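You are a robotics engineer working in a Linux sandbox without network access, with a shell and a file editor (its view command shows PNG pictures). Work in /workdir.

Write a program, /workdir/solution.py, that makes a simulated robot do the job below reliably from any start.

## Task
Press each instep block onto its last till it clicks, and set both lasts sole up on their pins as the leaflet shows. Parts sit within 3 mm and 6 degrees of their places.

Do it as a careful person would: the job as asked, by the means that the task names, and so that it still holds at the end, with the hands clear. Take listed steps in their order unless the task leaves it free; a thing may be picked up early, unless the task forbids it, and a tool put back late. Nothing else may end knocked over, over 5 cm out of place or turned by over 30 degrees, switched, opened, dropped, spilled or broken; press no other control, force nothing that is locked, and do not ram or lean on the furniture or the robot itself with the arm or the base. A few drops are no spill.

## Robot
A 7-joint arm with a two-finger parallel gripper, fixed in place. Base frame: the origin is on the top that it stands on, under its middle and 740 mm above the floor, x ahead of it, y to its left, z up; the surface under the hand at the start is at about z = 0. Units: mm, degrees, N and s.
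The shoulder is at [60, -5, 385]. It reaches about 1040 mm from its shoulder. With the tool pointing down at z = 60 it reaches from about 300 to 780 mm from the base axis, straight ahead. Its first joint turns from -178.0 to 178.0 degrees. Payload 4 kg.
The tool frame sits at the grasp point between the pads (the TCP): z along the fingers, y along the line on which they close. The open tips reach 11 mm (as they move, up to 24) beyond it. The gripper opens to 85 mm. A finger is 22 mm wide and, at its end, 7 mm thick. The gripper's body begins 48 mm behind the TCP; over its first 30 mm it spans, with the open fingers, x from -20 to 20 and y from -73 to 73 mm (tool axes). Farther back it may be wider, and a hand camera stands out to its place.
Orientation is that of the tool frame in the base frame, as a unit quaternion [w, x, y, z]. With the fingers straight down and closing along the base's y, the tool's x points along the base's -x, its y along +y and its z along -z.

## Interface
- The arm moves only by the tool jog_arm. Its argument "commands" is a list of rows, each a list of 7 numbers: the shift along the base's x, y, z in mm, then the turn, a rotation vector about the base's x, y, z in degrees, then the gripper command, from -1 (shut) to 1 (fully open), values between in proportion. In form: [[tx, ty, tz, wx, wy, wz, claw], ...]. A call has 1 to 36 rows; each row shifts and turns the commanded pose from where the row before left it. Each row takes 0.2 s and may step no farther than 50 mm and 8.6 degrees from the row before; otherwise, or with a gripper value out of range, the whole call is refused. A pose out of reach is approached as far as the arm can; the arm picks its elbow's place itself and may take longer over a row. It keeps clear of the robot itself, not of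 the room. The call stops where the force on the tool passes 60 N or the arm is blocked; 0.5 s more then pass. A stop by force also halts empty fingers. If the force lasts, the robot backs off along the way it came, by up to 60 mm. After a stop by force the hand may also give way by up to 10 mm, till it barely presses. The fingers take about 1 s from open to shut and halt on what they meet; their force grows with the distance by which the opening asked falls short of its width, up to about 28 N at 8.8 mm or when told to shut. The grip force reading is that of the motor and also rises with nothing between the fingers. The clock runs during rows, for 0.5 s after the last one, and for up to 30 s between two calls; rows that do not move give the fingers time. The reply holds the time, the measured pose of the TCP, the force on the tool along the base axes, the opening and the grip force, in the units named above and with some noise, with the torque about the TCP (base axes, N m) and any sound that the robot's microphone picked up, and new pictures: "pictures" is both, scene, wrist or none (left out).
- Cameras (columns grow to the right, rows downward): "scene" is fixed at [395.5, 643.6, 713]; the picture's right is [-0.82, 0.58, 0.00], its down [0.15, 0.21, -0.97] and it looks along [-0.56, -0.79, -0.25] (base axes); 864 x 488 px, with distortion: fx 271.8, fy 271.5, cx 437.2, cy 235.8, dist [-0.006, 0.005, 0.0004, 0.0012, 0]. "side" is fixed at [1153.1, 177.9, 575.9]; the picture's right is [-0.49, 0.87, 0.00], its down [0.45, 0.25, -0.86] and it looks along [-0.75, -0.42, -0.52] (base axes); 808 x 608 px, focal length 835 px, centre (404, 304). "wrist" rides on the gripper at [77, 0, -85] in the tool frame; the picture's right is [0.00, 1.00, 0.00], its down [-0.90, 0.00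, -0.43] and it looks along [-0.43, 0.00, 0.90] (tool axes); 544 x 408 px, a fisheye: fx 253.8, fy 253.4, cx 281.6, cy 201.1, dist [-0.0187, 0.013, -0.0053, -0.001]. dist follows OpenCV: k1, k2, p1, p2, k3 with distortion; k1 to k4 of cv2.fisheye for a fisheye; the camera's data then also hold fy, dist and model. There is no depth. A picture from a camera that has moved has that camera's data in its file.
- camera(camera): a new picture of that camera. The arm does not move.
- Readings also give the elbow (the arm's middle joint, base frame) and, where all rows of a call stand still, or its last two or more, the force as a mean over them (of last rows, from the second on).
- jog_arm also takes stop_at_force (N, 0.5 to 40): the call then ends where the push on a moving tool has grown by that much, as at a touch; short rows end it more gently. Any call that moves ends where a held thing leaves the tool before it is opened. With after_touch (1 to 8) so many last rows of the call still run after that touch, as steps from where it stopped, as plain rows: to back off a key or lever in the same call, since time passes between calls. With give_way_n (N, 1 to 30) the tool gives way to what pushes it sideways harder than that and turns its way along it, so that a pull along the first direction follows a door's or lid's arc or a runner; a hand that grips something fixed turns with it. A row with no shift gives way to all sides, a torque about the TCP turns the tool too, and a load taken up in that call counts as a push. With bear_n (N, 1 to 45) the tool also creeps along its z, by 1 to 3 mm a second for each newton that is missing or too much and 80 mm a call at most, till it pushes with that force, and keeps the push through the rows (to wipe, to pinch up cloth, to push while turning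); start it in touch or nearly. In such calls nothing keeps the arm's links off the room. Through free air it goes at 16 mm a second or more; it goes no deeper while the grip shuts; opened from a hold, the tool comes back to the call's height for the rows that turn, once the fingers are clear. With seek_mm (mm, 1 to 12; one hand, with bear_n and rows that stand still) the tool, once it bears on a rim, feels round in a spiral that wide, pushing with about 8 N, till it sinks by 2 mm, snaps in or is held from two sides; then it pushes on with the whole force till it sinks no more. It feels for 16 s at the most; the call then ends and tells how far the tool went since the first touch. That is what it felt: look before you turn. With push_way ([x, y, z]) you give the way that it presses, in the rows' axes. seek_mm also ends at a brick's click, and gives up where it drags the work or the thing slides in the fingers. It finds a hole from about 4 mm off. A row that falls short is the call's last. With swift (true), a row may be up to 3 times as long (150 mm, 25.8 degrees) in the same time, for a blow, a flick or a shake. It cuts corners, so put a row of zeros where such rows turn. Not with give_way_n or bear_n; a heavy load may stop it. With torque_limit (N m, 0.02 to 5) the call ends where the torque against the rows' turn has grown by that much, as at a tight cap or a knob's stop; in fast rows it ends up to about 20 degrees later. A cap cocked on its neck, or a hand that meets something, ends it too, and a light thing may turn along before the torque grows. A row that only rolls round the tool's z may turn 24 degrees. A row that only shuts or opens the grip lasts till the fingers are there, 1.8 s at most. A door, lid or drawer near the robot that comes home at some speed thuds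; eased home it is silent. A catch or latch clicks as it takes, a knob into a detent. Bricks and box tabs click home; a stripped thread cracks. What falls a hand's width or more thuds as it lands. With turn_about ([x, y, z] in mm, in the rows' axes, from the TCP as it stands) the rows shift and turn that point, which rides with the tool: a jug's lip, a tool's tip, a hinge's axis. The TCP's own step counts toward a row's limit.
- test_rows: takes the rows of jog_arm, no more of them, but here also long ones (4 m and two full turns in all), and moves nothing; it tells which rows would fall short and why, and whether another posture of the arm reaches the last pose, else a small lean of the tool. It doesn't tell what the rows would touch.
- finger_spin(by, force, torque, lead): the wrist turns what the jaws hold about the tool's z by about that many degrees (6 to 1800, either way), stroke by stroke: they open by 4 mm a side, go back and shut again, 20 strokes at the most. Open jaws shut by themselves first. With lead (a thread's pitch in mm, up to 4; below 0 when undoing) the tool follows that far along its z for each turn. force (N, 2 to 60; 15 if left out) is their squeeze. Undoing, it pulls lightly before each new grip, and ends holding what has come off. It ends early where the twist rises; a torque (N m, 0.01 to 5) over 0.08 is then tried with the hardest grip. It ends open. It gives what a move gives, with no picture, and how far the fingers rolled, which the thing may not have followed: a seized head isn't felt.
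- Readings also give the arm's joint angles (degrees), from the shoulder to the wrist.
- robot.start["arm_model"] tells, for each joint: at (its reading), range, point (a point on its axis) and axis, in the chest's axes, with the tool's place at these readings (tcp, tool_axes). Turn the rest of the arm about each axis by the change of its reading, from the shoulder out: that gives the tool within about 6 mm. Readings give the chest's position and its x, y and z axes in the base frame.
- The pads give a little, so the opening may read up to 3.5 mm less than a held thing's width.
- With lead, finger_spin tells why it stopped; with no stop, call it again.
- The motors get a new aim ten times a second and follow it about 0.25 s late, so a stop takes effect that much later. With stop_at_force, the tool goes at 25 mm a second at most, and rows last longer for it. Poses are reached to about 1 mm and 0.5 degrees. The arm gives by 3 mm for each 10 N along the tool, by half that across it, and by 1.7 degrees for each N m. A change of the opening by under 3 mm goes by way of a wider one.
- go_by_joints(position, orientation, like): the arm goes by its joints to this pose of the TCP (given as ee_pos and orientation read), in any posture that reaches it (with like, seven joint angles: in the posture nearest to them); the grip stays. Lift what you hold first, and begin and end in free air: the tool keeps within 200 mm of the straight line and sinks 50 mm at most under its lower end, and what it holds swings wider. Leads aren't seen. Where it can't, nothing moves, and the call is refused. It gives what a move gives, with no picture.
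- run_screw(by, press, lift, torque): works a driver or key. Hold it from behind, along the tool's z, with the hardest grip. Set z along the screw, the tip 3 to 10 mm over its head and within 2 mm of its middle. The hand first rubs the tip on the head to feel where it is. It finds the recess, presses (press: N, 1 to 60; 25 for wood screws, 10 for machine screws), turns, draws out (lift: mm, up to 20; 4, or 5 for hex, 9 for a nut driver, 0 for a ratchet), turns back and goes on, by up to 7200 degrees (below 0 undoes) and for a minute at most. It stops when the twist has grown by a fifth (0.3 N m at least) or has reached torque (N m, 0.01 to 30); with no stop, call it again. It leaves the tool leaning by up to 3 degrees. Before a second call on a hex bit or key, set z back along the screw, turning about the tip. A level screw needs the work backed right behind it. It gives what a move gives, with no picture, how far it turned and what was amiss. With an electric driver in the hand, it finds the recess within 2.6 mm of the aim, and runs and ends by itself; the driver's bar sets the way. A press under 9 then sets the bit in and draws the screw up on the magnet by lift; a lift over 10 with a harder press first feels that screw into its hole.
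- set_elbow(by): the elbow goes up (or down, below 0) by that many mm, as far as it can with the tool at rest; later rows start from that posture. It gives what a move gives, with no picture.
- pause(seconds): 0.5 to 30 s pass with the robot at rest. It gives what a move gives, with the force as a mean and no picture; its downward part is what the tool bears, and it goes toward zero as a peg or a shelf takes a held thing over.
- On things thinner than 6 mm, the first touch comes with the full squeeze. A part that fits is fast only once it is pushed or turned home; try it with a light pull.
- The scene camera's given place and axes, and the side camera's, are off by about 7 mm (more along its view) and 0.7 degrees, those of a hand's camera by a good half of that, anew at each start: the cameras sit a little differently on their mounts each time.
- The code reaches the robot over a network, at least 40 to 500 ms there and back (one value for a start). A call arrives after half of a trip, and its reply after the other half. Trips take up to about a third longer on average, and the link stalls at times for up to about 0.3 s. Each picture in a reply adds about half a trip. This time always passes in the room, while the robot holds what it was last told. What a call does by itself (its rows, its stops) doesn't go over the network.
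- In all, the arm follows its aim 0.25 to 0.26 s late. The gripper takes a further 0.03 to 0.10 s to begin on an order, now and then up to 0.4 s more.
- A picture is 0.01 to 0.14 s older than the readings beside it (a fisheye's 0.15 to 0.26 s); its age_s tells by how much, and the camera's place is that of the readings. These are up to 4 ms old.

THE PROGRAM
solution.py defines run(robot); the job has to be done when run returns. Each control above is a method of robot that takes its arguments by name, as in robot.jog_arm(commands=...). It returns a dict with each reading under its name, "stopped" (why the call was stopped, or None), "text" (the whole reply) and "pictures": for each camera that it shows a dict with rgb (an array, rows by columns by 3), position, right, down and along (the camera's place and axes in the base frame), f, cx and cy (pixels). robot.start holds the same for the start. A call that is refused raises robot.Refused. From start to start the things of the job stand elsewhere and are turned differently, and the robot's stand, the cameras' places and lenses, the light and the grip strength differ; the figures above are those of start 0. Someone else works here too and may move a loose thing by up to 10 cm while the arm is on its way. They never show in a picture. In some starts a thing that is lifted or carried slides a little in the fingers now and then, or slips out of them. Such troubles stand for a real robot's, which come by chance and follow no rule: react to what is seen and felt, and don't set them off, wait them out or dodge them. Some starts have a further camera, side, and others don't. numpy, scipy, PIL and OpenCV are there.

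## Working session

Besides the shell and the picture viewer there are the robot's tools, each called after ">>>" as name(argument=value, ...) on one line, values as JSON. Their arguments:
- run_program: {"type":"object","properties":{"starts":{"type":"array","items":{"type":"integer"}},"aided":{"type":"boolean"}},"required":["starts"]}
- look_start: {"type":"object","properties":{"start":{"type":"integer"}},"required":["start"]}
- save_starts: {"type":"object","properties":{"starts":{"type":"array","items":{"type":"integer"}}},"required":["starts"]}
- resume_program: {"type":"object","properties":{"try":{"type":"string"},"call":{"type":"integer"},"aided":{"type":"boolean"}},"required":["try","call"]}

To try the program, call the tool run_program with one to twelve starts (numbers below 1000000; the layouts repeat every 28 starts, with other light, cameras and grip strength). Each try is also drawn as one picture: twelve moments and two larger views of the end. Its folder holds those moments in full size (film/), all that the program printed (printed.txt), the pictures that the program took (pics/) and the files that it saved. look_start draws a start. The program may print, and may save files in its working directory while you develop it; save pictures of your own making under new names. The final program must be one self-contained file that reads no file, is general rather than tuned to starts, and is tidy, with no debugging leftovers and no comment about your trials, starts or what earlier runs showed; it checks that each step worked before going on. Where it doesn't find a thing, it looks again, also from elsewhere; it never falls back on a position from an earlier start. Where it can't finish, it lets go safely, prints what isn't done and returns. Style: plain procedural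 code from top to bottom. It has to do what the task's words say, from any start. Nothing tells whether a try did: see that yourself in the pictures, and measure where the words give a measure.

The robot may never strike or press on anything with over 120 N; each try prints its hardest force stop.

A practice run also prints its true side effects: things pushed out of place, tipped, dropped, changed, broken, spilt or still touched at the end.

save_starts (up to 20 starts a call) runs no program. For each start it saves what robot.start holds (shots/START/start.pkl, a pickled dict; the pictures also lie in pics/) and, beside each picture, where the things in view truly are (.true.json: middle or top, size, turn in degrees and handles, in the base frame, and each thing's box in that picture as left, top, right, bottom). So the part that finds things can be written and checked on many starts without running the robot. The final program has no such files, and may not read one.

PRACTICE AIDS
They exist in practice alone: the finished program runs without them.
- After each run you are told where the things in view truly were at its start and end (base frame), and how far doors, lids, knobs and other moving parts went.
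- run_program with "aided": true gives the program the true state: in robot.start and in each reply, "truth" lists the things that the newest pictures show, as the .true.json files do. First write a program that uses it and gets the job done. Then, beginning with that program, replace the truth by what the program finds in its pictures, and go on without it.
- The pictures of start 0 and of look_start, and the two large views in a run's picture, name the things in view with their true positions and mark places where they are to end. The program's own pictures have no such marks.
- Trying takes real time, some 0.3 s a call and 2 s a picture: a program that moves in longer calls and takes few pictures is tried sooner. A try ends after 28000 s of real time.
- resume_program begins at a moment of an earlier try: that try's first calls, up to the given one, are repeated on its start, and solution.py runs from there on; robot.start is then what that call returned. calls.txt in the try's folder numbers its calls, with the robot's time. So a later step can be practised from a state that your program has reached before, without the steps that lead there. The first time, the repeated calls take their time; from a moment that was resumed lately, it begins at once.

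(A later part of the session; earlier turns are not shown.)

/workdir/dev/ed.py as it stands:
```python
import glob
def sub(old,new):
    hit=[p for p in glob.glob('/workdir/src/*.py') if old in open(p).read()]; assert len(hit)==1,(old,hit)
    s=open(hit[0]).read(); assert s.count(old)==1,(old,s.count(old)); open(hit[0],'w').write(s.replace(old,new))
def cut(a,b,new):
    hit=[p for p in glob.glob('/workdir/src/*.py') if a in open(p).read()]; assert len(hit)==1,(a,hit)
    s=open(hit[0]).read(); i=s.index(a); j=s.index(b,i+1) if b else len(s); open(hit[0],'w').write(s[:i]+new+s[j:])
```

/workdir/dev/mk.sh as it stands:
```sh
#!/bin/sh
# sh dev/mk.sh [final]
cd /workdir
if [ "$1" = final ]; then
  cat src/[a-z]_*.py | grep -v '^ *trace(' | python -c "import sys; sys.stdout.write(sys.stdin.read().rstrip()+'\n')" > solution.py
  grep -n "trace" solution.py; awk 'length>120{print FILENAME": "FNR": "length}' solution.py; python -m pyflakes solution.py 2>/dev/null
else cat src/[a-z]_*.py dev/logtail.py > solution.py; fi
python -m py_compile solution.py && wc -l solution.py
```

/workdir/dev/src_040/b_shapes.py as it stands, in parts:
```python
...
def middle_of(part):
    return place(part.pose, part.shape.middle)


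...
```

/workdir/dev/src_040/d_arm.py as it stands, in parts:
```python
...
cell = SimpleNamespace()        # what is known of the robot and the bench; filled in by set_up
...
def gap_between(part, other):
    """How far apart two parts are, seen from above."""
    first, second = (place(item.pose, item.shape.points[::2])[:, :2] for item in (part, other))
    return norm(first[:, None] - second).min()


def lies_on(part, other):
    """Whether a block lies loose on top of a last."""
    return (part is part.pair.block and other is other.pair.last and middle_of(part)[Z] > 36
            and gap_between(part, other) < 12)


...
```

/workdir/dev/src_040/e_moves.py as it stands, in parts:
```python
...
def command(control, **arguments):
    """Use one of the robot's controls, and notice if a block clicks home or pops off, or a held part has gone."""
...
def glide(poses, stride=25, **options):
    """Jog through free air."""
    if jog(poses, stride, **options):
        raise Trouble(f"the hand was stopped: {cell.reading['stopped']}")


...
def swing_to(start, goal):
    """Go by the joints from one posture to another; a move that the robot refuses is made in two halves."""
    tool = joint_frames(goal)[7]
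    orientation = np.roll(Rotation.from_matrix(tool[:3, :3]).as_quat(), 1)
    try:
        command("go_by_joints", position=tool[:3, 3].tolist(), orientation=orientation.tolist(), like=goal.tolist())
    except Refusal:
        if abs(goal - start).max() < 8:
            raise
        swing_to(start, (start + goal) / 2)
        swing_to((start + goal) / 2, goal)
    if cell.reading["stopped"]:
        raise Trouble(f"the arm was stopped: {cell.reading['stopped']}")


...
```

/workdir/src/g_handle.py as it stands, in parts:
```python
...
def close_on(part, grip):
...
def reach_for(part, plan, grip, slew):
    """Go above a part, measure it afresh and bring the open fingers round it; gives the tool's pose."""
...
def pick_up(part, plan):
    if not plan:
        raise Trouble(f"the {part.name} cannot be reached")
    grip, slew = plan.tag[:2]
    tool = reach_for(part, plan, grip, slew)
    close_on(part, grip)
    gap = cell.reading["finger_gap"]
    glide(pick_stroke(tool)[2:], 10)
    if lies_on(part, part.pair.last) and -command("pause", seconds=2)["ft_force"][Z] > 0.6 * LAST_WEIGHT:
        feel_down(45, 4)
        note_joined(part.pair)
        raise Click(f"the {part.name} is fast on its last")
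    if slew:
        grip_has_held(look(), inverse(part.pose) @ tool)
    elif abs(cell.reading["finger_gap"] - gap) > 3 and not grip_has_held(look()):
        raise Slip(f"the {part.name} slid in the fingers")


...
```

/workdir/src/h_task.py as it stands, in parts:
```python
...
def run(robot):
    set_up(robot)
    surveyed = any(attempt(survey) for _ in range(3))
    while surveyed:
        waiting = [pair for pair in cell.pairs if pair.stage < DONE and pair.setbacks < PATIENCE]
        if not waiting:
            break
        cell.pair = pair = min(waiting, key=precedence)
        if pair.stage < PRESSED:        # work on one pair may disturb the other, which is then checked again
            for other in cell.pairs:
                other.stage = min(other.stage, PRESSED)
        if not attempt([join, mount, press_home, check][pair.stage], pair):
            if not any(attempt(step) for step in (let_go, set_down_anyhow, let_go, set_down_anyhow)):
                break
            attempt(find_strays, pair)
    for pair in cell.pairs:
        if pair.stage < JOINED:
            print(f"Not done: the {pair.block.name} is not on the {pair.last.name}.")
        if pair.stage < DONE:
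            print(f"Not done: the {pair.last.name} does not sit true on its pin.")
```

```bash
cd /workdir; cat > /tmp/e.py <<'EOF'
exec(open('/workdir/dev/ed.py').read())
sub('''    """Go by the joints from one posture to another; a move that the robot refuses is made in two halves."""''',
    '''    """Go by the joints from one posture to another; a move that is refused is halved, or jogged if it is short."""''')
sub('''        if abs(goal - start).max() < 8:
            raise
        swing_to(start, (start + goal) / 2)
        swing_to((start + goal) / 2, goal)
''','''        if abs(goal - start).max() < 8:
            glide([tool])
        else:
            swing_to(start, (start + goal) / 2)
            swing_to((start + goal) / 2, goal)
''')
sub('''    """Whether a block lies loose on top of a last."""
    return (part is part.pair.block and other is other.pair.last and middle_of(part)[Z] > 36
            and gap_between(part, other) < 12)
''','''    """Whether a block lies loose on top of a last."""
    return (part is part.pair.block and part is not cell.held and other is other.pair.last
            and middle_of(part)[Z] > 36 and gap_between(part, other) < 12)
''')
sub('''    tool = reach_for(part, plan, grip, slew)
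    close_on(part, grip)
''','''    tool = reach_for(part, plan, grip, slew)
    on_its_last = lies_on(part, part.pair.last)
    close_on(part, grip)
''')
sub('''    if lies_on(part, part.pair.last) and -command(''','''    if on_its_last and -command(''')
sub('''for _ in range(3))
    while surveyed''','''for _ in range(4))
    while surveyed''')
EOF
python /tmp/e.py; sh dev/mk.sh final; sed -n 25,60p dev/mc.py; cat dev/mcv.py | head -30
```

```text
1809 solution.py
    def jog_arm(s,commands,**k):
        rows=np.array(commands); w=(norm(rows[:,:3])>0.1).sum()
        if cell.held and not k.get('stop_at_force') and R.random()<P*min(w/30+.15,1)*(w>0):
            n=R.integers(1,len(rows)+1); r=Fake.jog_arm(s,commands[:n]); land(cell.held,r['ee_pos'],r['ee_pos'][2]); return {**r,'finger_gap':0}
        return Fake.jog_arm(s,commands)
    def go_by_joints(s,**k):
        r=Fake.go_by_joints(s,**k)
        if cell.held and R.random()<P/4: land(cell.held,r['ee_pos'],r['ee_pos'][2],100); return {**r,'finger_gap':0}
        return r
Fake0=Fake
def look(): return tool_pose()@CAMERA
def skew_on_pin(p,v): return None
def find_part(part,views,rests,floors):
    P=TRUE.get(part.name,part.pose); m=place(P,part.shape.middle)
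    if not any((lambda l: l[2]>0.72*norm(l) and norm(l)<750)(place(inverse(v),m)) for v in views): return False
    part.pose=TRUE.pop(part.name,part.pose); _search(part); return True
def print(*a,**k):
    if 'slipped' in a[0]: return
    MSG.append(a[0])
    if MSG.count(a[0])==3:
        pickle.dump(({k:v for k,v in vars(cell).items() if k!='robot'},dict(TRUE)),open(f'/workdir/dev/mc/{SEED}.pkl','wb'))
    if MSG.count(a[0])>=5: raise KeyboardInterrupt('STUCK '+str([(p.name,middle_of(p).round().tolist(),p.pose[2,2].round(1)) for p in cell.parts if p.pose is not None and p.pair.stage<MOUNTED and p.name in a[0]]))
os.makedirs('/workdir/dev/mc',exist_ok=True)
if _argv[0].endswith('mc.py'):
  for SEED in map(int,_argv[1:]):
    R=np.random.default_rng(SEED); P=0.4; TRUE.clear(); MSG.clear(); F=setup(SEED%28); F.__class__=Slip; t=time.time(); end='ok'
    try: run(F)
    except KeyboardInterrupt as e: end=str(e)
    builtins.print(SEED,SEED%28,end,'slips',LOG.count('SLIP'),'joints',LOG.count('JOINTS'),'drag',LOG.count('DRAG'),'unm',LOG.count('UNMOUNT'),'moves',sum(l.startswith('move') for l in LOG),'calls',F.n,dict(collections.Counter(MSG)),'%.0fs'%(time.time()-t),flush=True)
import sys; A=sys.argv[1:]; sys.argv=['x']
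exec(open('/workdir/dev/mc.py').read())
def mcload(seed):
    F=setup(seed%28); C,T=pickle.load(open(f'/workdir/dev/mc/{seed}.pkl','rb')); vars(cell).update(C); TRUE.clear(); TRUE.update(T)
    old=cell.parts; oldp=cell.pairs; cur=[p is cell.pair for p in oldp].index(True)
    cell.pairs=[make_pair("left", 1, "yellow"), make_pair("right", -1, "blue")]; cell.parts=[part for pair in cell.pairs for part in (pair.last, pair.block)]
    for a,b in zip(cell.parts,old):
        a.pose,a.astray=b.pose,b.astray
        if b is cell.held: cell.held=a
    for a,b in zip(cell.pairs,oldp): a.stage=b.stage; a.last.shape=a.whole if a.stage>=JOINED else a.bare
    cell.pair=cell.pairs[cur]; F.q=np.array(cell.reading['joint angles']); return F
def topview(txt,half=520):
    H=np.zeros(GRID.shape,np.uint8); bench,wall=bench_map(); H[bench]=(120,85,60); H[wall]=(60,70,60)
    H[cv2.morphologyEx(np.uint8(bench&~cell.wood),cv2.MORPH_OPEN,disc(15))>0]=(150,0,150)
    for s,p,c in ((FOOT,I4,(20,20,20)),(LEAFLET,cell.leaflet,(230,230,230)),(STAND,cell.stand,(100,120,140))): h=height_map(s,p); H[h>0]=c; H[(h>20)&(h<90)&(s is STAND)]=(255,255,255)
    for p in cell.parts:
        P=TRUE.get(p.name,p.pose)
        if P is not None: h=height_map(p.shape,P); H[h>0]=np.outer(.4+.6*h[h>0]/h.max(),{'green':(0,230,0),'yellow':(255,230,0),'blue':(40,90,255)}[p.colour])
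    c=squares(cell.stand[:3,3]*.8); n=half//5; im=cv2.resize(np.ascontiguousarray(H[c[1]-n:c[1]+n,c[0]-n:c[0]+n][::-1]),(420,420),interpolation=cv2.INTER_NEAREST)
    cv2.putText(im,txt,(3,18),0,.6,(255,255,0),2); return im
if A and A[0]=='show':
    ims=[]
    for s in map(int,A[1:]): mcload(s); ims.append(topview(str(s)))
    sheet(ims,3)
```

```bash
cd /workdir; ls; cat dev/mk.sh; wc -l solution.py src/*; sh dev/mk.sh final; python -c "import ast;ast.parse(open('solution.py').read())"; grep -n "trace\|truth\|open(" solution.py | head
```

```text
__pycache__
dev
pics
runs
shots
solution.py
src
start0
v
#!/bin/sh
# sh dev/mk.sh [final]
cd /workdir
if [ "$1" = final ]; then
  cat src/[a-z]_*.py | grep -v '^ *trace(' | python -c "import sys; sys.stdout.write(sys.stdin.read().rstrip()+'\n')" > solution.py
  grep -n "trace" solution.py; awk 'length>120{print FILENAME": "FNR": "length}' solution.py; python -m pyflakes solution.py 2>/dev/null
else cat src/[a-z]_*.py dev/logtail.py > solution.py; fi
python -m py_compile solution.py && wc -l solution.py
  1809 solution.py
    87 src/a_head.py
   139 src/b_shapes.py
   277 src/c_vision.py
   351 src/d_arm.py
   154 src/e_moves.py
   280 src/f_find.py
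   275 src/g_handle.py
   265 src/h_task.py
  3637 total
1809 solution.py
```

```bash
cd /workdir; cat src/h_task.py; cat src/g_handle.py
```

```text
# ---------------------------------------------------------------- the job

PATIENCE = 80       # the setbacks after which a pair is given up; a slip counts one and any other trouble five
BLOCK_GRIPS = [grip_at(-1, SEAT + 22.5, 0, roll) for roll in (0, 180)]
LIFT_GRIP = grip_at(-20, 27, -27)
PIN_GRIPS = [grip_at(-18, 13, lean) for lean in (-153, -162, -171)]
# While a last stands on its heel, the loosened fingers go this way over its toe and keep it from falling.
OVER_THE_TOE = [grip_at(25, 22, -27), grip_at(45, 18, -50), grip_at(52, 15, -90), grip_at(45, 13, -130)]


def seat_stroke(tool):
    """It begins a little back, from where the camera sees the last past the block."""
    return [shift(z=70) @ tool @ shift(x=-40), shift(z=40) @ tool, tool]


def seat(last, sideways):
    """Lower the held block into its notch, clear of the heel, and press; tells whether it clicked home."""
    over = last.pose @ shift(5, sideways) @ cell.grip
    home = last.pose @ shift(1.1, sideways) @ cell.grip
    try:
        glide([shift(z=40) @ over])
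        if not jog([shift(z=15) @ over, shift(z=12) @ home], 5, stop_at_force=8):
            settle_at(shift(z=12) @ home, 5, stop_at_force=8)
            feel_down(16, 12)
    except Click:
        trace("seat", True, tool_pose()[Z, 3] - home[Z, 3], cell.reading["ft_force"])
        return True
    trace("seat", False, tool_pose()[Z, 3] - home[Z, 3], cell.reading["ft_force"])
    return False


def press_on(last, block):
    """Bring the held block over its last and press it on, trying a little to either side if it does not click."""
    for sideways in (0, 0, 1.2, -1.2):
        plan = choose(map_room(last), [(0, [seat_stroke(last.pose @ cell.grip)], None)])
        if not plan:
            raise Trouble(f"the {last.name} cannot be reached")
        go_to(plan)
        view = look()
        if not grip_has_held(view):
            continue
        track(last, view)
        if seat(last, sideways):
            return
        glide([shift(z=45) @ tool_pose()], 8)
    raise Trouble(f"the {block.name} did not click")


def join(pair):
    """Press a block onto its last till it clicks."""
    last, block = pair.last, pair.block
    find_strays(pair)
    make_ready(last, lambda pose: [[seat_stroke(pose @ grip), pick_stroke(pose @ LIFT_GRIP)]
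                                   for grip in BLOCK_GRIPS if is_upright(last, pose)])
    seats = [plan_stroke(map_room(last), seat_stroke(last.pose @ grip), NO_LOAD) for grip in BLOCK_GRIPS]
    grips = [(plan[0], grip, 0) for plan, grip in zip(seats, BLOCK_GRIPS) if plan]
    make_ready(block, lambda pose: picks(pose, [grip for _, grip, _ in grips]) if pose[Z, Z] > 0.985 else [])
    pick_up(block, plan_pick(block, grips, lambda grip: seat_stroke(last.pose @ grip)))
    press_on(last, block)
    set_fingers(70)
    glide([shift(z=80) @ tool_pose()], 10)
    track(last, look())


def pin_stroke(pair, grip):
    tool = on_pin(pair) @ grip
    return [shift(z=50) @ tool, tool, tool @ shift(z=-90)]


def plan_pin(pair, grip, room):
    toe = place(inverse(grip), pair.whole.points[pair.whole.points[:, X] > -25][::3])
    return choose(room, [(0, [pin_stroke(pair, grip)], None)], toe)


def flip_stroke(standing, grip):
    return [standing @ pose for pose in (shift(x=40) @ LIFT_GRIP, LIFT_GRIP, *OVER_THE_TOE, shift(x=38) @ grip, grip,
                                         shift(x=35) @ grip)]


def turn_over(last, grips):
    """Lift an upright last, stand it on its heel, swing the hand over its toe and take it again from the sole."""
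    def legs_for(tag):
        _, _, standing, grip = tag
        return [(last, LIFT_GRIP, flip_stroke(standing, grip)), (last, grip, pin_stroke(last.pair, grip))]

    room, lift = map_room(last), pick_stroke(last.pose @ LIFT_GRIP)
    near = (middle_of(last) + cell.stand[:3, 3]) / 2
    places = placements(room, last.shape, resting(last.shape, (-1, 0, 0)), near, range(0, 360, 20))
    options = [(cost + 15 * k, [lift, flip_stroke(pose, grip)], (LIFT_GRIP, 0, pose, grip))
               for cost, pose in places for k, grip in enumerate(grips)]
    plan = choose(room, options, enough=20, legs_for=legs_for)
    if not plan:
        raise Trouble(f"no room to turn the {last.name} over")
    _, _, standing, grip = plan.tag
    pick_up(last, plan)
    go_to(choose(room, [(0, [flip_stroke(standing, grip)], plan.tag)], legs_for=lambda tag: legs_for(tag)[1:]))
    if not grip_has_held(look()):
        raise Slip(f"the {last.name} slid in the fingers")
    lower_onto_bench(standing)
    set_fingers(74.5)
    *swing, home, lifted = flip_stroke(standing, grip)[2:]
    glide(swing, 12)
    settle_at(home, 10)
    close_on(last, grip)
    glide([lifted], 10)


def mount(pair):
    """Set a last sole up on its pin."""
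    last = pair.last
    find_strays(pair)
    room = map_room(last)
    grips = [grip for grip in PIN_GRIPS if plan_pin(pair, grip, room)]
    if not grips:
        raise Trouble(f"the pin of the {last.name} cannot be reached")

    def grips_for(pose):
        return [LIFT_GRIP] if is_upright(last, pose) else grips if pose[Z, Z] < -0.8 else []

    make_ready(last, lambda pose: picks(pose, grips_for(pose)))
    if last.pose[Z, Z] > 0:
        turn_over(last, grips)
    else:
        pick_up(last, plan_pick(last, [(0, grip, 0) for grip in grips], lambda grip: pin_stroke(pair, grip)))
    for ahead, aside in ((0, 0), (0, 0), (0, 0), (2, 0), (-2, 0), (0, 2), (0, -2)):
        plan = plan_pin(pair, cell.grip, map_room())
        if not plan:
            raise Trouble(f"the {last.name} cannot be brought to its pin")
        go_to(plan)
        if not grip_has_held(look()):
            continue
        home = on_pin(pair) @ shift(ahead, aside) @ cell.grip
        settle_at(shift(z=33) @ home, 10)
        feel_down(36, 7)
        trace("pin", tool_pose()[Z, 3] - home[Z, 3], cell.reading["ft_force"], cell.reading["wrist_torque"])
        if tool_pose()[Z, 3] < home[Z, 3] + 7:
            break
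        glide([shift(z=50) @ home], 8)
    else:
        raise Trouble(f"the {last.name} did not go onto its pin")
    cell.held, last.pose, pair.stage = None, on_pin(pair), MOUNTED
    set_fingers(75)
    glide([tool_pose() @ shift(z=-90)], 10)


def press_home(pair):
    """Press the heel down with shut fingers; the height at which it stops shows that it is on the pin."""
    heel, options = place(on_pin(pair), [HOLE[X], 0, 0]), []
    for yaw, lean in product(range(0, 360, 30), (0, -15, 15, -30, 30)):
        tool = shift(*heel) @ turn(Z, yaw) @ DOWN @ turn(Y, lean) @ shift(11 * np.sign(lean), 0, -24)
        options.append((3 * abs(lean), [[shift(z=45) @ tool, shift(z=-4) @ tool]], tool))
    plan = choose(map_room(pair.last), options)
    if not plan:
        raise Trouble(f"the heel of the {pair.last.name} cannot be reached")
    tool = plan.tag
    go_to(plan)
    set_fingers(0)
    settle_at(shift(z=14) @ tool, 10, stop_at_force=8)
    feel_down(20, 8)
    height = tool_pose()[Z, 3] - tool[Z, 3]
    trace("press", height, cell.reading["ft_force"])
    glide([shift(z=45) @ tool], 10)
    set_fingers(85)
    if height < -4:
        pair.stage, pair.last.astray = JOINED, True
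    if abs(height) > 2.5:
        raise Trouble(f"the {pair.last.name} is not down on its pin")
    pair.stage = PRESSED


def check(pair):
    """See that a mounted last has its block, and turn it on its pin if its toe does not point the right way."""
    last, outside = pair.last, bearing(cell.stand[:, X]) - 90 * pair.hand
    views = [look_at(on_pin(pair)[:3, 3], 230, outside)]
    for side in (0, 30, -30, 180):
        views.append(look_at(place(on_pin(pair), last.shape.middle), 220, outside + side, -55))
        skew = skew_on_pin(pair, views)
        if skew is not None:
            last.pose = on_pin(pair, skew, SAG)
            if check_block(pair, views):
                break
    if skew is None:
        pair.stage, last.astray = JOINED, True
        raise Trouble(f"the {last.name} is not seen on its pin")
    if abs(skew) > 1.5:
        twist(pair, skew)
        raise Trouble(f"the {last.name} sat {abs(skew):.0f} degrees askew and has been turned")
    pair.stage = DONE


def twist(pair, skew):
    """Take a mounted last by its heel and turn it about its pin to its place."""
    grips = [grip_at(-45, 15, 180 + lean, roll) for lean in (0, -25, 25) for roll in (0, 180)]
    strokes = [pick_stroke(on_pin(pair, skew, SAG) @ grip)[:2] + put_stroke(on_pin(pair, 0, SAG) @ grip)[1:]
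               for grip in grips]
    plan = choose(map_room(pair.last), [(20 * (k > 1), [stroke], stroke) for k, stroke in enumerate(strokes)])
    if not plan:
        raise Trouble(f"the {pair.last.name} cannot be turned on its pin")
    _, before, after, lifted = plan.tag
    set_fingers(78)
    go_to(plan)
    pair.stage = MOUNTED
    settle_at(before, 10, stop_at_force=10)
    set_fingers(0)
    settle_at(after, 3, stop_at_force=15)
    set_fingers(78)
    glide([lifted], 10)
    pair.last.pose = on_pin(pair)


def set_up(robot):
    model, chest = robot.start["arm_model"], np.array(robot.start["chest position"])
    low, high = np.array(model["range"]).T
    cell.robot, cell.reading, cell.claw = robot, robot.start, 1.0
    cell.shoulder = chest + [*model["point"][0][:2], 0]
    cell.links = norm(np.diff([*model["point"][1::2], model["tcp"]], axis=0))
    cell.middle, cell.swing = (low + high) / 2, (high - low) / 2
    cell.gains, cell.mount = white_balance(robot.start["pictures"]["wrist"]), np.eye(4)
    cell.wood = np.zeros(GRID.shape[:2], bool)
    cell.stand = cell.leaflet = cell.held = cell.grip = None
    cell.pairs = [make_pair("left", 1, "yellow"), make_pair("right", -1, "blue")]
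    cell.parts = [part for pair in cell.pairs for part in (pair.last, pair.block)]
    cell.pair = cell.pairs[0]       # the one being worked on


def attempt(step, *arguments):
    """Try a step; tells whether it worked, and says why if not."""
    trace("STEP", step.__name__, *(pair.colour for pair in arguments))
    try:
        step(*arguments)
    except Trouble as trouble:
        print(f"{step.__name__}: {trouble}")
        cell.pair.setbacks += 1 if isinstance(trouble, Slip) else 5
        return False
    return True


def precedence(pair):
    """The pair that has come less far goes first, then the luckier one, then the one nearer to the stand's front."""
    distance = np.inf if pair.last.astray else norm(middle_of(pair.last) - place(cell.stand, [100, 0, 0]))
    return pair.stage, pair.setbacks, distance


def run(robot):
    set_up(robot)
    surveyed = any(attempt(survey) for _ in range(4))
    while surveyed:
        waiting = [pair for pair in cell.pairs if pair.stage < DONE and pair.setbacks < PATIENCE]
        if not waiting:
            break
        cell.pair = pair = min(waiting, key=precedence)
        if pair.stage < PRESSED:        # work on one pair may disturb the other, which is then checked again
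            for other in cell.pairs:
                other.stage = min(other.stage, PRESSED)
        if not attempt([join, mount, press_home, check][pair.stage], pair):
            if not any(attempt(step) for step in (let_go, set_down_anyhow, let_go, set_down_anyhow)):
                break
            attempt(find_strays, pair)
    for pair in cell.pairs:
        if pair.stage < JOINED:
            print(f"Not done: the {pair.block.name} is not on the {pair.last.name}.")
        if pair.stage < DONE:
            print(f"Not done: the {pair.last.name} does not sit true on its pin.")


# ---------------------------------------------------------------- picking up and putting down

def grip_at(x, z, lean, roll=0):
    """A grip across a part: the tool's pose in the part's frame, pointing down and by lean towards the toe."""
    return shift(x, 0, z) @ turn(Y, 180 - lean) @ turn(Z, roll)


def pick_stroke(tool):
    return [tool @ shift(z=-95), tool, shift(z=35) @ tool]


def put_stroke(tool):
    return [shift(z=35) @ tool, tool, tool @ shift(z=-80)]


def picks(pose, grips):
    return [[pick_stroke(pose @ grip)] for grip in grips]


def aim_at(part, grip, slew):
    """The tool's pose for a grip; with slew it comes askew by that angle and the closing fingers turn the part."""
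    tool = part.pose @ grip
    return shift(*tool[:3, 3]) @ turn(Z, slew) @ shift(*-tool[:3, 3]) @ tool


def plan_pick(part, grips, stroke_for=None):
    """A plan for the best of the grips, each (cost, grip, slew); or None. stroke_for gives a grip's next stroke."""
    options = [(cost, [pick_stroke(aim_at(part, grip, slew))], (grip, slew)) for cost, grip, slew in grips]
    return choose(map_room(part), options, enough=4,
                  legs_for=lambda tag: [(part, tag[0], stroke_for(tag[0]))] if stroke_for else [])


def close_on(part, grip):
    set_fingers(0)
    trace("gap", cell.reading["finger_gap"])
    if not 35 < cell.reading["finger_gap"] < 79:
        raise Trouble(f"the fingers missed the {part.name}")
    cell.held, cell.grip, part.astray = part, grip, False
    part.pair.stage = min(part.pair.stage, JOINED)


def reach_for(part, plan, grip, slew):
    """Go above a part, measure it afresh and bring the open fingers round it; gives the tool's pose."""
    set_fingers(85)
    go_to(plan)
    track(part, look())
    tool, part.astray = aim_at(part, grip, slew), True
    glide([tool @ shift(z=-60)], stop_at_force=10)
    settle_at(tool, 10, stop_at_force=10)
    return tool


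def pick_up(part, plan):
    if not plan:
        raise Trouble(f"the {part.name} cannot be reached")
    grip, slew = plan.tag[:2]
    tool = reach_for(part, plan, grip, slew)
    on_its_last = lies_on(part, part.pair.last)
    close_on(part, grip)
    gap = cell.reading["finger_gap"]
    glide(pick_stroke(tool)[2:], 10)
    if on_its_last and -command("pause", seconds=2)["ft_force"][Z] > 0.6 * LAST_WEIGHT:
        feel_down(45, 4)
        note_joined(part.pair)
        raise Click(f"the {part.name} is fast on its last")
    if slew:
        grip_has_held(look(), inverse(part.pose) @ tool)
    elif abs(cell.reading["finger_gap"] - gap) > 3 and not grip_has_held(look()):
        raise Slip(f"the {part.name} slid in the fingers")


def lower_onto_bench(pose):
    """Lower the held part to a pose on the bench, feeling its way at the end."""
    tool = pose @ cell.grip
    settle_at(shift(z=6 - min(place(tool, HAND)[:, Z].min(), 0)) @ tool, 10, stop_at_force=10)
    if not feel_down(18, 4):
        raise Trouble(f"the {cell.held.name} did not touch the bench")
    trace("touch", tool_pose()[Z, 3] - tool[Z, 3])
    cell.held.pose, cell.held.astray, cell.held = pose, True, None


def release():
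    set_fingers(85)
    glide([tool_pose() @ shift(z=-80)], 8)


def set_down_anyhow():
    """Lower a held part, however it sits in the fingers, onto bare wood near by, clear of lost parts."""
    if cell.held:
        room, here = map_room(), tool_pose()
        costs = norm(GRID - here[:3, 3] * [1, 1, 0]) + 60 * np.maximum(room.toll, 5)
        for part in cell.parts:
            if part.astray and part.pose is not None and part is not cell.held:
                costs += 3 * np.maximum(160 - norm(GRID - middle_of(part)), 0)
        spot = GRID.reshape(-1, 3)[costs.argmin()]
        way = in_between([here, shift(*(spot - here[:3, 3])[:2]) @ here], 20, 1)
        lift = 12 + read_map(room.wide, way[:, :3, 3]).max().clip(0, 150)
        glide([shift(z=lift) @ way[0], shift(z=lift) @ way[-1]], 15)
        feel_down(tool_pose()[Z, 3], 4)
        lose(cell.held, spot)
        cell.held = None
    release()


def put_down(plan):
    part, pose = cell.held, plan.tag
    go_to(plan)
    if not measure_grip(look()):
        set_down_anyhow()
        return
    lower_onto_bench(pose)
    release()
    part.astray = not is_upright(part, pose)


def placements(room, shape, attitude, near, yaws=range(0, 360, 30)):
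    """(cost, pose) for a shape in that attitude at the free and handy spots of the bench, the best first."""
    spots = GRID[::8, ::8].reshape(-1, 3)
    reach = norm(spots[:, :2] - cell.shoulder[:2])
    keep = (read_map(room.space, spots) > 45) & (reach > 280) & (reach < 700)
    costs = abs(reach - 480) / 12 + 6 * read_map(room.toll, spots) + norm((spots - near)[:, :2]) / 12
    poses = np.array([shift(*spot) @ turn(Z, yaws) @ attitude for spot in spots[keep]]).reshape(-1, 4, 4)
    free = read_map(room.space, carried(poses, shape.points[::3])).min(axis=1)
    costs = np.repeat(costs[keep], len(yaws)) + np.maximum(70 - free, 0) / 2
    return [(costs[k], poses[k]) for k in np.argsort(costs) if free[k] > 20]


def plan_put(part, grip, attitude, ways_for=lambda pose: []):
    """A plan to put down a part held in that grip where the work on it can go on; or None."""
    room = map_room(part)
    near = tool_pose()[:3, 3] if cell.held else middle_of(part)
    return choose(room, [(cost, [put_stroke(pose @ grip), *strokes], pose)
                         for cost, pose in placements(room, part.shape, attitude, near)[:1200]
                         for strokes in ways_for(pose) or [[]]], enough=12)


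def stand_off(local, *tools):
    """How far the tool must stay back to clear the bench, and a part whose points are given in its frame."""
    return max(0, (np.where(abs(local[:, X]) < 30, -43, -68) - local[:, Z]).max(),
               *((place(tool, HAND)[:, Z].min() - 2.5) / tool[Z, Z] for tool in tools))


def carrying_grips(part, attitude):
    """(cost, grip, slew) for the grips that clear the part and the bench both as it lies and in that attitude."""
    grips, holds = [], part.holds[:1] if part.pose[Z, Z] > 0.9 else part.holds
    for (k, hold), lean, roll, offset in product(enumerate(holds), range(0, 360, 5), (0, 180), (0, -6, 6)):
        grip = hold @ grip_at(0, 0, lean, roll) @ shift(x=offset)
        tools = [part.pose @ grip, attitude @ grip]
        upright = min(-tool[Z, Z] for tool in tools)
        if upright < 0.45 or abs(tools[0][Z, Y]) > 0.35:
            continue
        back = stand_off(place(inverse(grip), part.shape.points), *tools)
        if back < 23:
            cost = 100 * (1 - upright) + 60 * k + 2 * abs(offset) + back ** 2 / 15
            grips += [(cost + 2 * abs(slew), grip @ shift(z=-back), slew) for slew in (0, -22, 22)]
    return sorted(grips, key=lambda item: item[0])


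def pinches(room, part):
    """(cost, tool pose) for the pinches across a part, anywhere along it and also aslant, that the room allows."""
    points = place(part.pose, part.shape.points)
    across = min(((part.pose @ hold)[:3, Y] for hold in part.holds), key=lambda axis: round(abs(axis[Z])))
    spots = [middle_of(part)] + [place(part.pose, spot) for spot in LAST_PINCHES if part is part.pair.last]
    for spot, slew, roll, lean, tip in product(spots, range(-80, 81, 20), (90, -90), range(-60, 61, 15), (0, -18, 18)):
        tool = shift(*spot) @ turn(Z, bearing(across) + slew + roll) @ DOWN @ turn(X, tip) @ turn(Y, lean)
        local = place(inverse(tool), points)
        back, between = stand_off(local, tool), local[abs(local[:, X]) < 14, Y]
        if back < 23 and len(between) and np.ptp(between) < 77:
            tool = tool @ shift(0, (between.min() + between.max()) / 2, -back)
            if headroom(room.tight, np.array(pick_stroke(tool)), HAND).min() > -1:
                yield abs(lean) / 2 + abs(slew) + 2 * abs(tip) + back + norm(spot - spots[0]) / 4, tool


def slides(room, part):
    """(cost, shift) for the ways in which a part can slide to a better place without running into anything."""
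    points = place(part.pose, part.shape.points[::3])
    for yaw, length in product(range(0, 360, 20), (50, 100, 150)):
        way = length * turn(Z, yaw)[:3, X]
        swept = points + np.linspace(0, 1, 8)[:, None, None] * way
        touching, toll = (read_map(room.space, swept) < 8).sum(axis=1), read_map(room.toll, swept).mean(axis=1)
        if touching.max() == touching[0] and toll[-1] < toll[0]:
            yield 15 * toll[-1], shift(*way)


def drag(part):
    """Pinch a part that cannot be lifted where it lies, and draw it over the bench; tells whether a way was found."""
    room = map_room(part)
    options = [(first + second, [[*pick_stroke(tool)[:2], slide @ tool, slide @ tool @ shift(z=-80)]], (tool, slide))
               for (first, tool), (second, slide) in product(pinches(room, part), slides(room, part))]
    plan = choose(room, options)
    if plan:
        tool, slide = plan.tag
        trace("drag", part.name, tool[:3, 2], slide[:2, 3])
        reach_for(part, plan, inverse(part.pose) @ tool, 0)
        set_fingers(0)
        part.pose = slide @ part.pose
        jog([slide @ tool_pose()], 10, stop_at_force=15)
        release()
    return bool(plan)


def move_part(part, grips, attitude, ways_for):
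    """Take a part by one of the grips and put it down in that attitude; tells whether a way was found."""
    pick = plan_pick(part, grips)
    put = pick and plan_put(part, pick.tag[0], attitude, ways_for)
    if put:
        pick_up(part, plan_pick(part, [(0, *pick.tag)], lambda grip: put_stroke(put.tag @ grip)))
        put_down(plan_put(part, cell.grip, attitude, ways_for) or put)
    return bool(put)


def move_as_it_lies(part, ways_for=lambda pose: []):
    lying = resting(part.shape, nearest_rest(part, part.pose))
    return move_part(part, carrying_grips(part, lying), lying, ways_for)


def rearrange(part, ways_for):
    """Turn a part nearer to upright if need be, or bring it to a handier place, or move a neighbour out of its way."""
    down, turning_grips = nearest_rest(part, part.pose), []
    for release in [] if ways_for(resting(part.shape, down)) else part.releases:
        attitude = resting(part.shape, release)
        grips = carrying_grips(part, attitude) if release[Z] < down[Z] - 0.1 else []
        trace("turn", part.name, down, release, len(grips))
        if move_part(part, grips, attitude, ways_for):
            return
        turning_grips += [grip for _, grip, _ in grips[:2]]
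    if move_as_it_lies(part, lambda pose: ways_for(pose) or picks(pose, turning_grips)) or drag(part):
        return
    others = [other for other in cell.parts if other is not part and other.pose is not None]
    for other in sorted(others, key=lambda other: gap_between(part, other)):
        if other.astray and gap_between(part, other) < 80:
            search(other)
        if gap_between(part, other) < 80 and move_as_it_lies(other):
            return
    part.astray = True
    raise Trouble(f"the {part.name} cannot be moved to a better place")


def is_overhung(part):
    """Whether a mounted last juts out over a part, which therefore cannot be lifted where it lies."""
    return any(pair.stage >= MOUNTED and pair is not part.pair and gap_between(part, pair.last) < 10
               for pair in cell.pairs)


def make_ready(part, ways_for):
    """See that a part is found and lies so that the arm can work on it.

    ways_for gives, for a pose of the part, lists of strokes of which the arm must manage one; none if it lies wrong.
    """
    for _ in range(6):
        if part.astray:
            search(part)
        if is_overhung(part) and drag(part):
            continue
        if choose(map_room(part), [(0, strokes, None) for strokes in ways_for(part.pose)]):
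            return
        rearrange(part, ways_for)
    raise Trouble(f"the {part.name} could not be stood upright within reach")


def let_go():
    """Put a held part down on the bench, and leave the hand open and clear."""
    part = cell.held
    if part and not part.astray and measure_grip(look()):
        attitude = min((resting(part.shape, down) for down in part.rests), key=lambda rest: (rest @ cell.grip)[Z, Z])
        lift = shift(z=max(0, -place(attitude @ cell.grip, HAND)[:, Z].min()))
        plan = plan_put(part, cell.grip, lift @ attitude)
        if plan:
            put_down(plan)
    if cell.held:
        set_down_anyhow()
    set_fingers(85)
    lift_clear(map_room())
```

>>> run_program(starts=[7000,7001,7002,7003,7004,7005,7006,7007,7008,7009,7010,7011], aided=false)

```text
start 7000: the program ran to its end; ended at 410 s after 156 calls; force stops 0; side effects: none; picture: runs/042_start7000/film.png
truly, at the start (base frame, mm): left last middle [606.0, -241.0, 34.0], turned 42.0 degrees; right last middle [76.0, -513.0, 34.0], turned 45.0 degrees; yellow instep block middle [346.0, -360.0, 16.0], turned -105.0 degrees; blue instep block middle [747.0, -210.0, 16.0], turned -176.0 degrees
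truly, at the end (base frame, mm): left last middle [415.0, -313.0, 87.0], turned 0.0 degrees; right last middle [295.0, -313.0, 87.0], turned 0.0 degrees; yellow instep block middle [414.0, -318.0, 68.0], turned 0.0 degrees; blue instep block middle [296.0, -318.0, 68.0], turned 0.0 degrees; last leaflet middle [431.0, -528.0, 133.0], turned 179.0 degrees; sealed talc tin middle [755.0, -595.0, 60.0], turned -168.0 degrees

start 7001: the program ran to its end; ended at 772 s after 292 calls; force stops 0; side effects: none; picture: runs/042_start7001/film.png
truly, at the start (base frame, mm): left last middle [525.0, 200.0, 34.0], turned 69.0 degrees; right last middle [333.0, -152.0, 34.0], turned -62.0 degrees; yellow instep block middle [168.0, -240.0, 16.0], turned -115.0 degrees; blue instep block middle [511.0, 19.0, 16.0], turned 137.0 degrees
truly, at the end (base frame, mm): left last middle [444.0, 73.0, 87.0], turned 45.0 degrees; right last middle [360.0, -11.0, 87.0], turned 46.0 degrees; yellow instep block middle [447.0, 68.0, 68.0], turned 45.0 degrees; blue instep block middle [365.0, -14.0, 68.0], turned 46.0 degrees; last leaflet middle [555.0, -192.0, 133.0], turned -134.0 degrees; sealed talc tin middle [884.0, 113.0, 60.0], turned -123.0 degrees
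mount: the right last slipped out of the fingers
mount: the left last slipped out of the fingers
mount: the left last slipped out of the fingers
mount: the left last slipped out of the fingers

start 7002: the program ran to its end; ended at 461 s after 171 calls; force stops 0; side effects: none; picture: runs/042_start7002/film.png
truly, at the start (base frame, mm): left last middle [520.0, 57.0, 34.0], turned -130.0 degrees; right last middle [264.0, -285.0, 34.0], turned -50.0 degrees; yellow instep block middle [42.0, -226.0, 16.0], turned 6.0 degrees; blue instep block middle [539.0, 247.0, 16.0], turned -111.0 degrees
truly, at the end (base frame, mm): left last middle [408.0, -34.0, 87.0], turned 45.0 degrees; right last middle [325.0, -118.0, 87.0], turned 45.0 degrees; yellow instep block middle [411.0, -39.0, 68.0], turned 45.0 degrees; blue instep block middle [329.0, -121.0, 68.0], turned 46.0 degrees; last leaflet middle [562.0, -251.0, 133.0], turned -134.0 degrees; sealed talc tin middle [849.0, 7.0, 60.0], turned -123.0 degrees

start 7003: the program ran to its end; ended at 558 s after 195 calls; force stops 0; side effects: none; picture: runs/042_start7003/film.png
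truly, at the start (base frame, mm): left last middle [717.0, -383.0, 34.0], turned 87.0 degrees; right last middle [213.0, -330.0, 34.0], turned -51.0 degrees; yellow instep block middle [4.0, -266.0, 16.0], turned 141.0 degrees; blue instep block middle [721.0, -175.0, 16.0], turned -40.0 degrees
truly, at the end (base frame, mm): left last middle [416.0, -263.0, 87.0], turned 0.0 degrees; right last middle [296.0, -263.0, 87.0], turned 0.0 degrees; yellow instep block middle [414.0, -268.0, 68.0], turned 0.0 degrees; blue instep block middle [297.0, -268.0, 68.0], turned 0.0 degrees; last leaflet middle [355.0, -534.0, 133.0], turned 180.0 degrees; sealed talc tin middle [755.0, -545.0, 60.0], turned -168.0 degrees

start 7004: the program ran to its end; ended at 652 s after 209 calls; force stops 0; side effects: none; picture: runs/042_start7004/film.png
truly, at the start (base frame, mm): left last middle [353.0, 145.0, 34.0], turned 168.0 degrees; right last middle [689.0, -185.0, 34.0], turned 127.0 degrees; yellow instep block middle [694.0, -330.0, 16.0], turned -170.0 degrees; blue instep block middle [473.0, 54.0, 16.0], turned -75.0 degrees; last leaflet middle [692.0, 134.0, 133.0], turned -45.0 degrees
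truly, at the end (base frame, mm): left last middle [458.0, -16.0, 87.0], turned 135.0 degrees; right last middle [543.0, -100.0, 87.0], turned 135.0 degrees; yellow instep block middle [463.0, -13.0, 68.0], turned 135.0 degrees; blue instep block middle [546.0, -95.0, 68.0], turned 135.0 degrees; last leaflet middle [692.0, 134.0, 133.0], turned -45.0 degrees
join: the hand was stopped: stopped in row 7: the force on the tool changed by as much as was asked; the commanded pose now lies on the row's line, as far along as the tool got

start 7005: the program ran to its end; ended at 540 s after 212 calls; force stops 0; side effects: none; picture: runs/042_start7005/film.png
truly, at the start (base frame, mm): left last middle [484.0, 244.0, 34.0], turned -65.0 degrees; right last middle [305.0, -126.0, 34.0], turned 71.0 degrees; yellow instep block middle [8.0, -236.0, 16.0], turned -63.0 degrees; blue instep block middle [542.0, 142.0, 16.0], turned 55.0 degrees; last leaflet middle [558.0, -197.0, 133.0], turned -135.0 degrees
truly, at the end (base frame, mm): left last middle [408.0, 36.0, 87.0], turned 45.0 degrees; right last middle [324.0, -48.0, 87.0], turned 45.0 degrees; yellow instep block middle [411.0, 32.0, 68.0], turned 45.0 degrees; blue instep block middle [328.0, -51.0, 68.0], turned 45.0 degrees; last leaflet middle [558.0, -197.0, 133.0], turned -135.0 degrees; sealed talc tin middle [849.0, 78.0, 60.0], turned -123.0 degrees

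start 7006: the program ran to its end; ended at 845 s after 323 calls; force stops 0; side effects: none; picture: runs/042_start7006/film.png
truly, at the start (base frame, mm): left last middle [793.0, -322.0, 34.0], turned -114.0 degrees; right last middle [241.0, -358.0, 34.0], turned -147.0 degrees; yellow instep block middle [102.0, -281.0, 16.0], turned 119.0 degrees; blue instep block middle [397.0, -362.0, 16.0], turned -116.0 degrees; last leaflet middle [414.0, -576.0, 133.0], turned 178.0 degrees
truly, at the end (base frame, mm): left last middle [515.0, -313.0, 87.0], turned 0.0 degrees; right last middle [396.0, -313.0, 87.0], turned 0.0 degrees; yellow instep block middle [514.0, -318.0, 68.0], turned 0.0 degrees; blue instep block middle [397.0, -318.0, 68.0], turned 0.0 degrees; last leaflet middle [414.0, -576.0, 133.0], turned 178.0 degrees; sealed talc tin middle [855.0, -595.0, 60.0], turned -168.0 degrees
join: the left last is no longer where it was
mount: the right last slid in the fingers
mount: the right last slid in the fingers
mount: the right last slid in the fingers
let_go: the blue block popped off its last
join: the blue block slipped out of the fingers

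start 7007: the program ran to its end; ended at 564 s after 196 calls; force stops 0; side effects: none; picture: runs/042_start7007/film.png
truly, at the start (base frame, mm): left last middle [624.0, 18.0, 34.0], turned 64.0 degrees; right last middle [333.0, -247.0, 34.0], turned 52.0 degrees; yellow instep block middle [104.0, -354.0, 16.0], turned -45.0 degrees; blue instep block middle [818.0, -247.0, 16.0], turned -139.0 degrees
truly, at the end (base frame, mm): left last middle [515.0, -213.0, 87.0], turned 0.0 degrees; right last middle [395.0, -213.0, 87.0], turned -1.0 degrees; yellow instep block middle [514.0, -218.0, 68.0], turned 0.0 degrees; blue instep block middle [396.0, -218.0, 68.0], turned 0.0 degrees; last leaflet middle [461.0, -460.0, 133.0], turned -177.0 degrees

start 7008: the program ran to its end; ended at 696 s after 252 calls; force stops 0; side effects: none; picture: runs/042_start7008/film.png
truly, at the start (base frame, mm): left last middle [694.0, -278.0, 34.0], turned 23.0 degrees; right last middle [96.0, -268.0, 34.0], turned 11.0 degrees; yellow instep block middle [419.0, -310.0, 16.0], turned -47.0 degrees; blue instep block middle [853.0, -134.0, 16.0], turned -10.0 degrees; last leaflet middle [458.0, -523.0, 133.0], turned -180.0 degrees
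truly, at the end (base frame, mm): left last middle [516.0, -263.0, 87.0], turned 1.0 degrees; right last middle [396.0, -263.0, 87.0], turned 0.0 degrees; yellow instep block middle [515.0, -268.0, 68.0], turned 1.0 degrees; blue instep block middle [397.0, -268.0, 68.0], turned 0.0 degrees; last leaflet middle [458.0, -523.0, 133.0], turned -180.0 degrees
join: the fingers missed the blue block

start 7009: the program ran to its end; ended at 470 s after 158 calls; force stops 0; side effects: none; picture: runs/042_start7009/film.png
truly, at the start (base frame, mm): left last middle [531.0, -213.0, 34.0], turned 7.0 degrees; right last middle [217.0, -368.0, 34.0], turned -113.0 degrees; yellow instep block middle [12.0, -298.0, 16.0], turned -76.0 degrees; blue instep block middle [644.0, -318.0, 16.0], turned -76.0 degrees
truly, at the end (base frame, mm): left last middle [415.0, -313.0, 87.0], turned 1.0 degrees; right last middle [296.0, -313.0, 87.0], turned 0.0 degrees; yellow instep block middle [414.0, -318.0, 68.0], turned 0.0 degrees; blue instep block middle [297.0, -318.0, 68.0], turned 0.0 degrees; last leaflet middle [386.0, -571.0, 133.0], turned -179.0 degrees; sealed talc tin middle [755.0, -595.0, 60.0], turned -168.0 degrees

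start 7010: the program ran to its end; ended at 1878 s after 734 calls; force stops 0; side effects: none; picture: runs/042_start7010/film.png
truly, at the start (base frame, mm): left last middle [674.0, 227.0, 34.0], turned -11.0 degrees; right last middle [292.0, -110.0, 34.0], turned 125.0 degrees; yellow instep block middle [128.0, -243.0, 16.0], turned 145.0 degrees; blue instep block middle [546.0, 127.0, 16.0], turned -10.0 degrees; last leaflet middle [527.0, -189.0, 133.0], turned -137.0 degrees
truly, at the end (base frame, mm): left last middle [443.0, 72.0, 87.0], turned 45.0 degrees; right last middle [359.0, -12.0, 87.0], turned 45.0 degrees; yellow instep block middle [447.0, 68.0, 68.0], turned 45.0 degrees; blue instep block middle [364.0, -16.0, 68.0], turned 45.0 degrees; last leaflet middle [527.0, -189.0, 133.0], turned -137.0 degrees
join: the yellow block slipped out of the fingers
join: the yellow block slipped out of the fingers
mount: the right last slipped out of the fingers
mount: the right last slipped out of the fingers
mount: the right last slid in the fingers
let_go: the right last slipped out of the fingers
mount: the hand was stopped: stopped in row 3: the force on the tool changed by as much as was asked; the commanded pose now lies on the row's line, as far along as the tool got
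mount: the hand was stopped: stopped in row 5: the force on the tool changed by as much as was asked; the commanded pose now lies on the row's line, as far along as the tool got
let_go: the right last slipped out of the fingers
mount: the right last slipped out of the fingers
mount: the right last cannot be brought to its pin
let_go: the right last slipped out of the fingers
mount: the blue block popped off its last
mount: the right last slipped out of the fingers
mount: the right last slipped out of the fingers

start 7011: the program ran to its end; ended at 514 s after 184 calls; force stops 0; side effects: none; picture: runs/042_start7011/film.png
truly, at the start (base frame, mm): left last middle [307.0, 505.0, 34.0], turned -148.0 degrees; right last middle [372.0, 248.0, 34.0], turned 18.0 degrees; yellow instep block middle [386.0, -65.0, 16.0], turned -143.0 degrees; blue instep block middle [271.0, 737.0, 16.0], turned 96.0 degrees; last leaflet middle [565.0, 376.0, 133.0], turned -95.0 degrees
truly, at the end (base frame, mm): left last middle [313.0, 364.0, 87.0], turned 89.0 degrees; right last middle [313.0, 245.0, 87.0], turned 90.0 degrees; yellow instep block middle [318.0, 362.0, 68.0], turned 90.0 degrees; blue instep block middle [318.0, 246.0, 68.0], turned 90.0 degrees; last leaflet middle [565.0, 376.0, 133.0], turned -95.0 degrees; sealed talc tin middle [595.0, 705.0, 60.0], turned -78.0 degrees
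```

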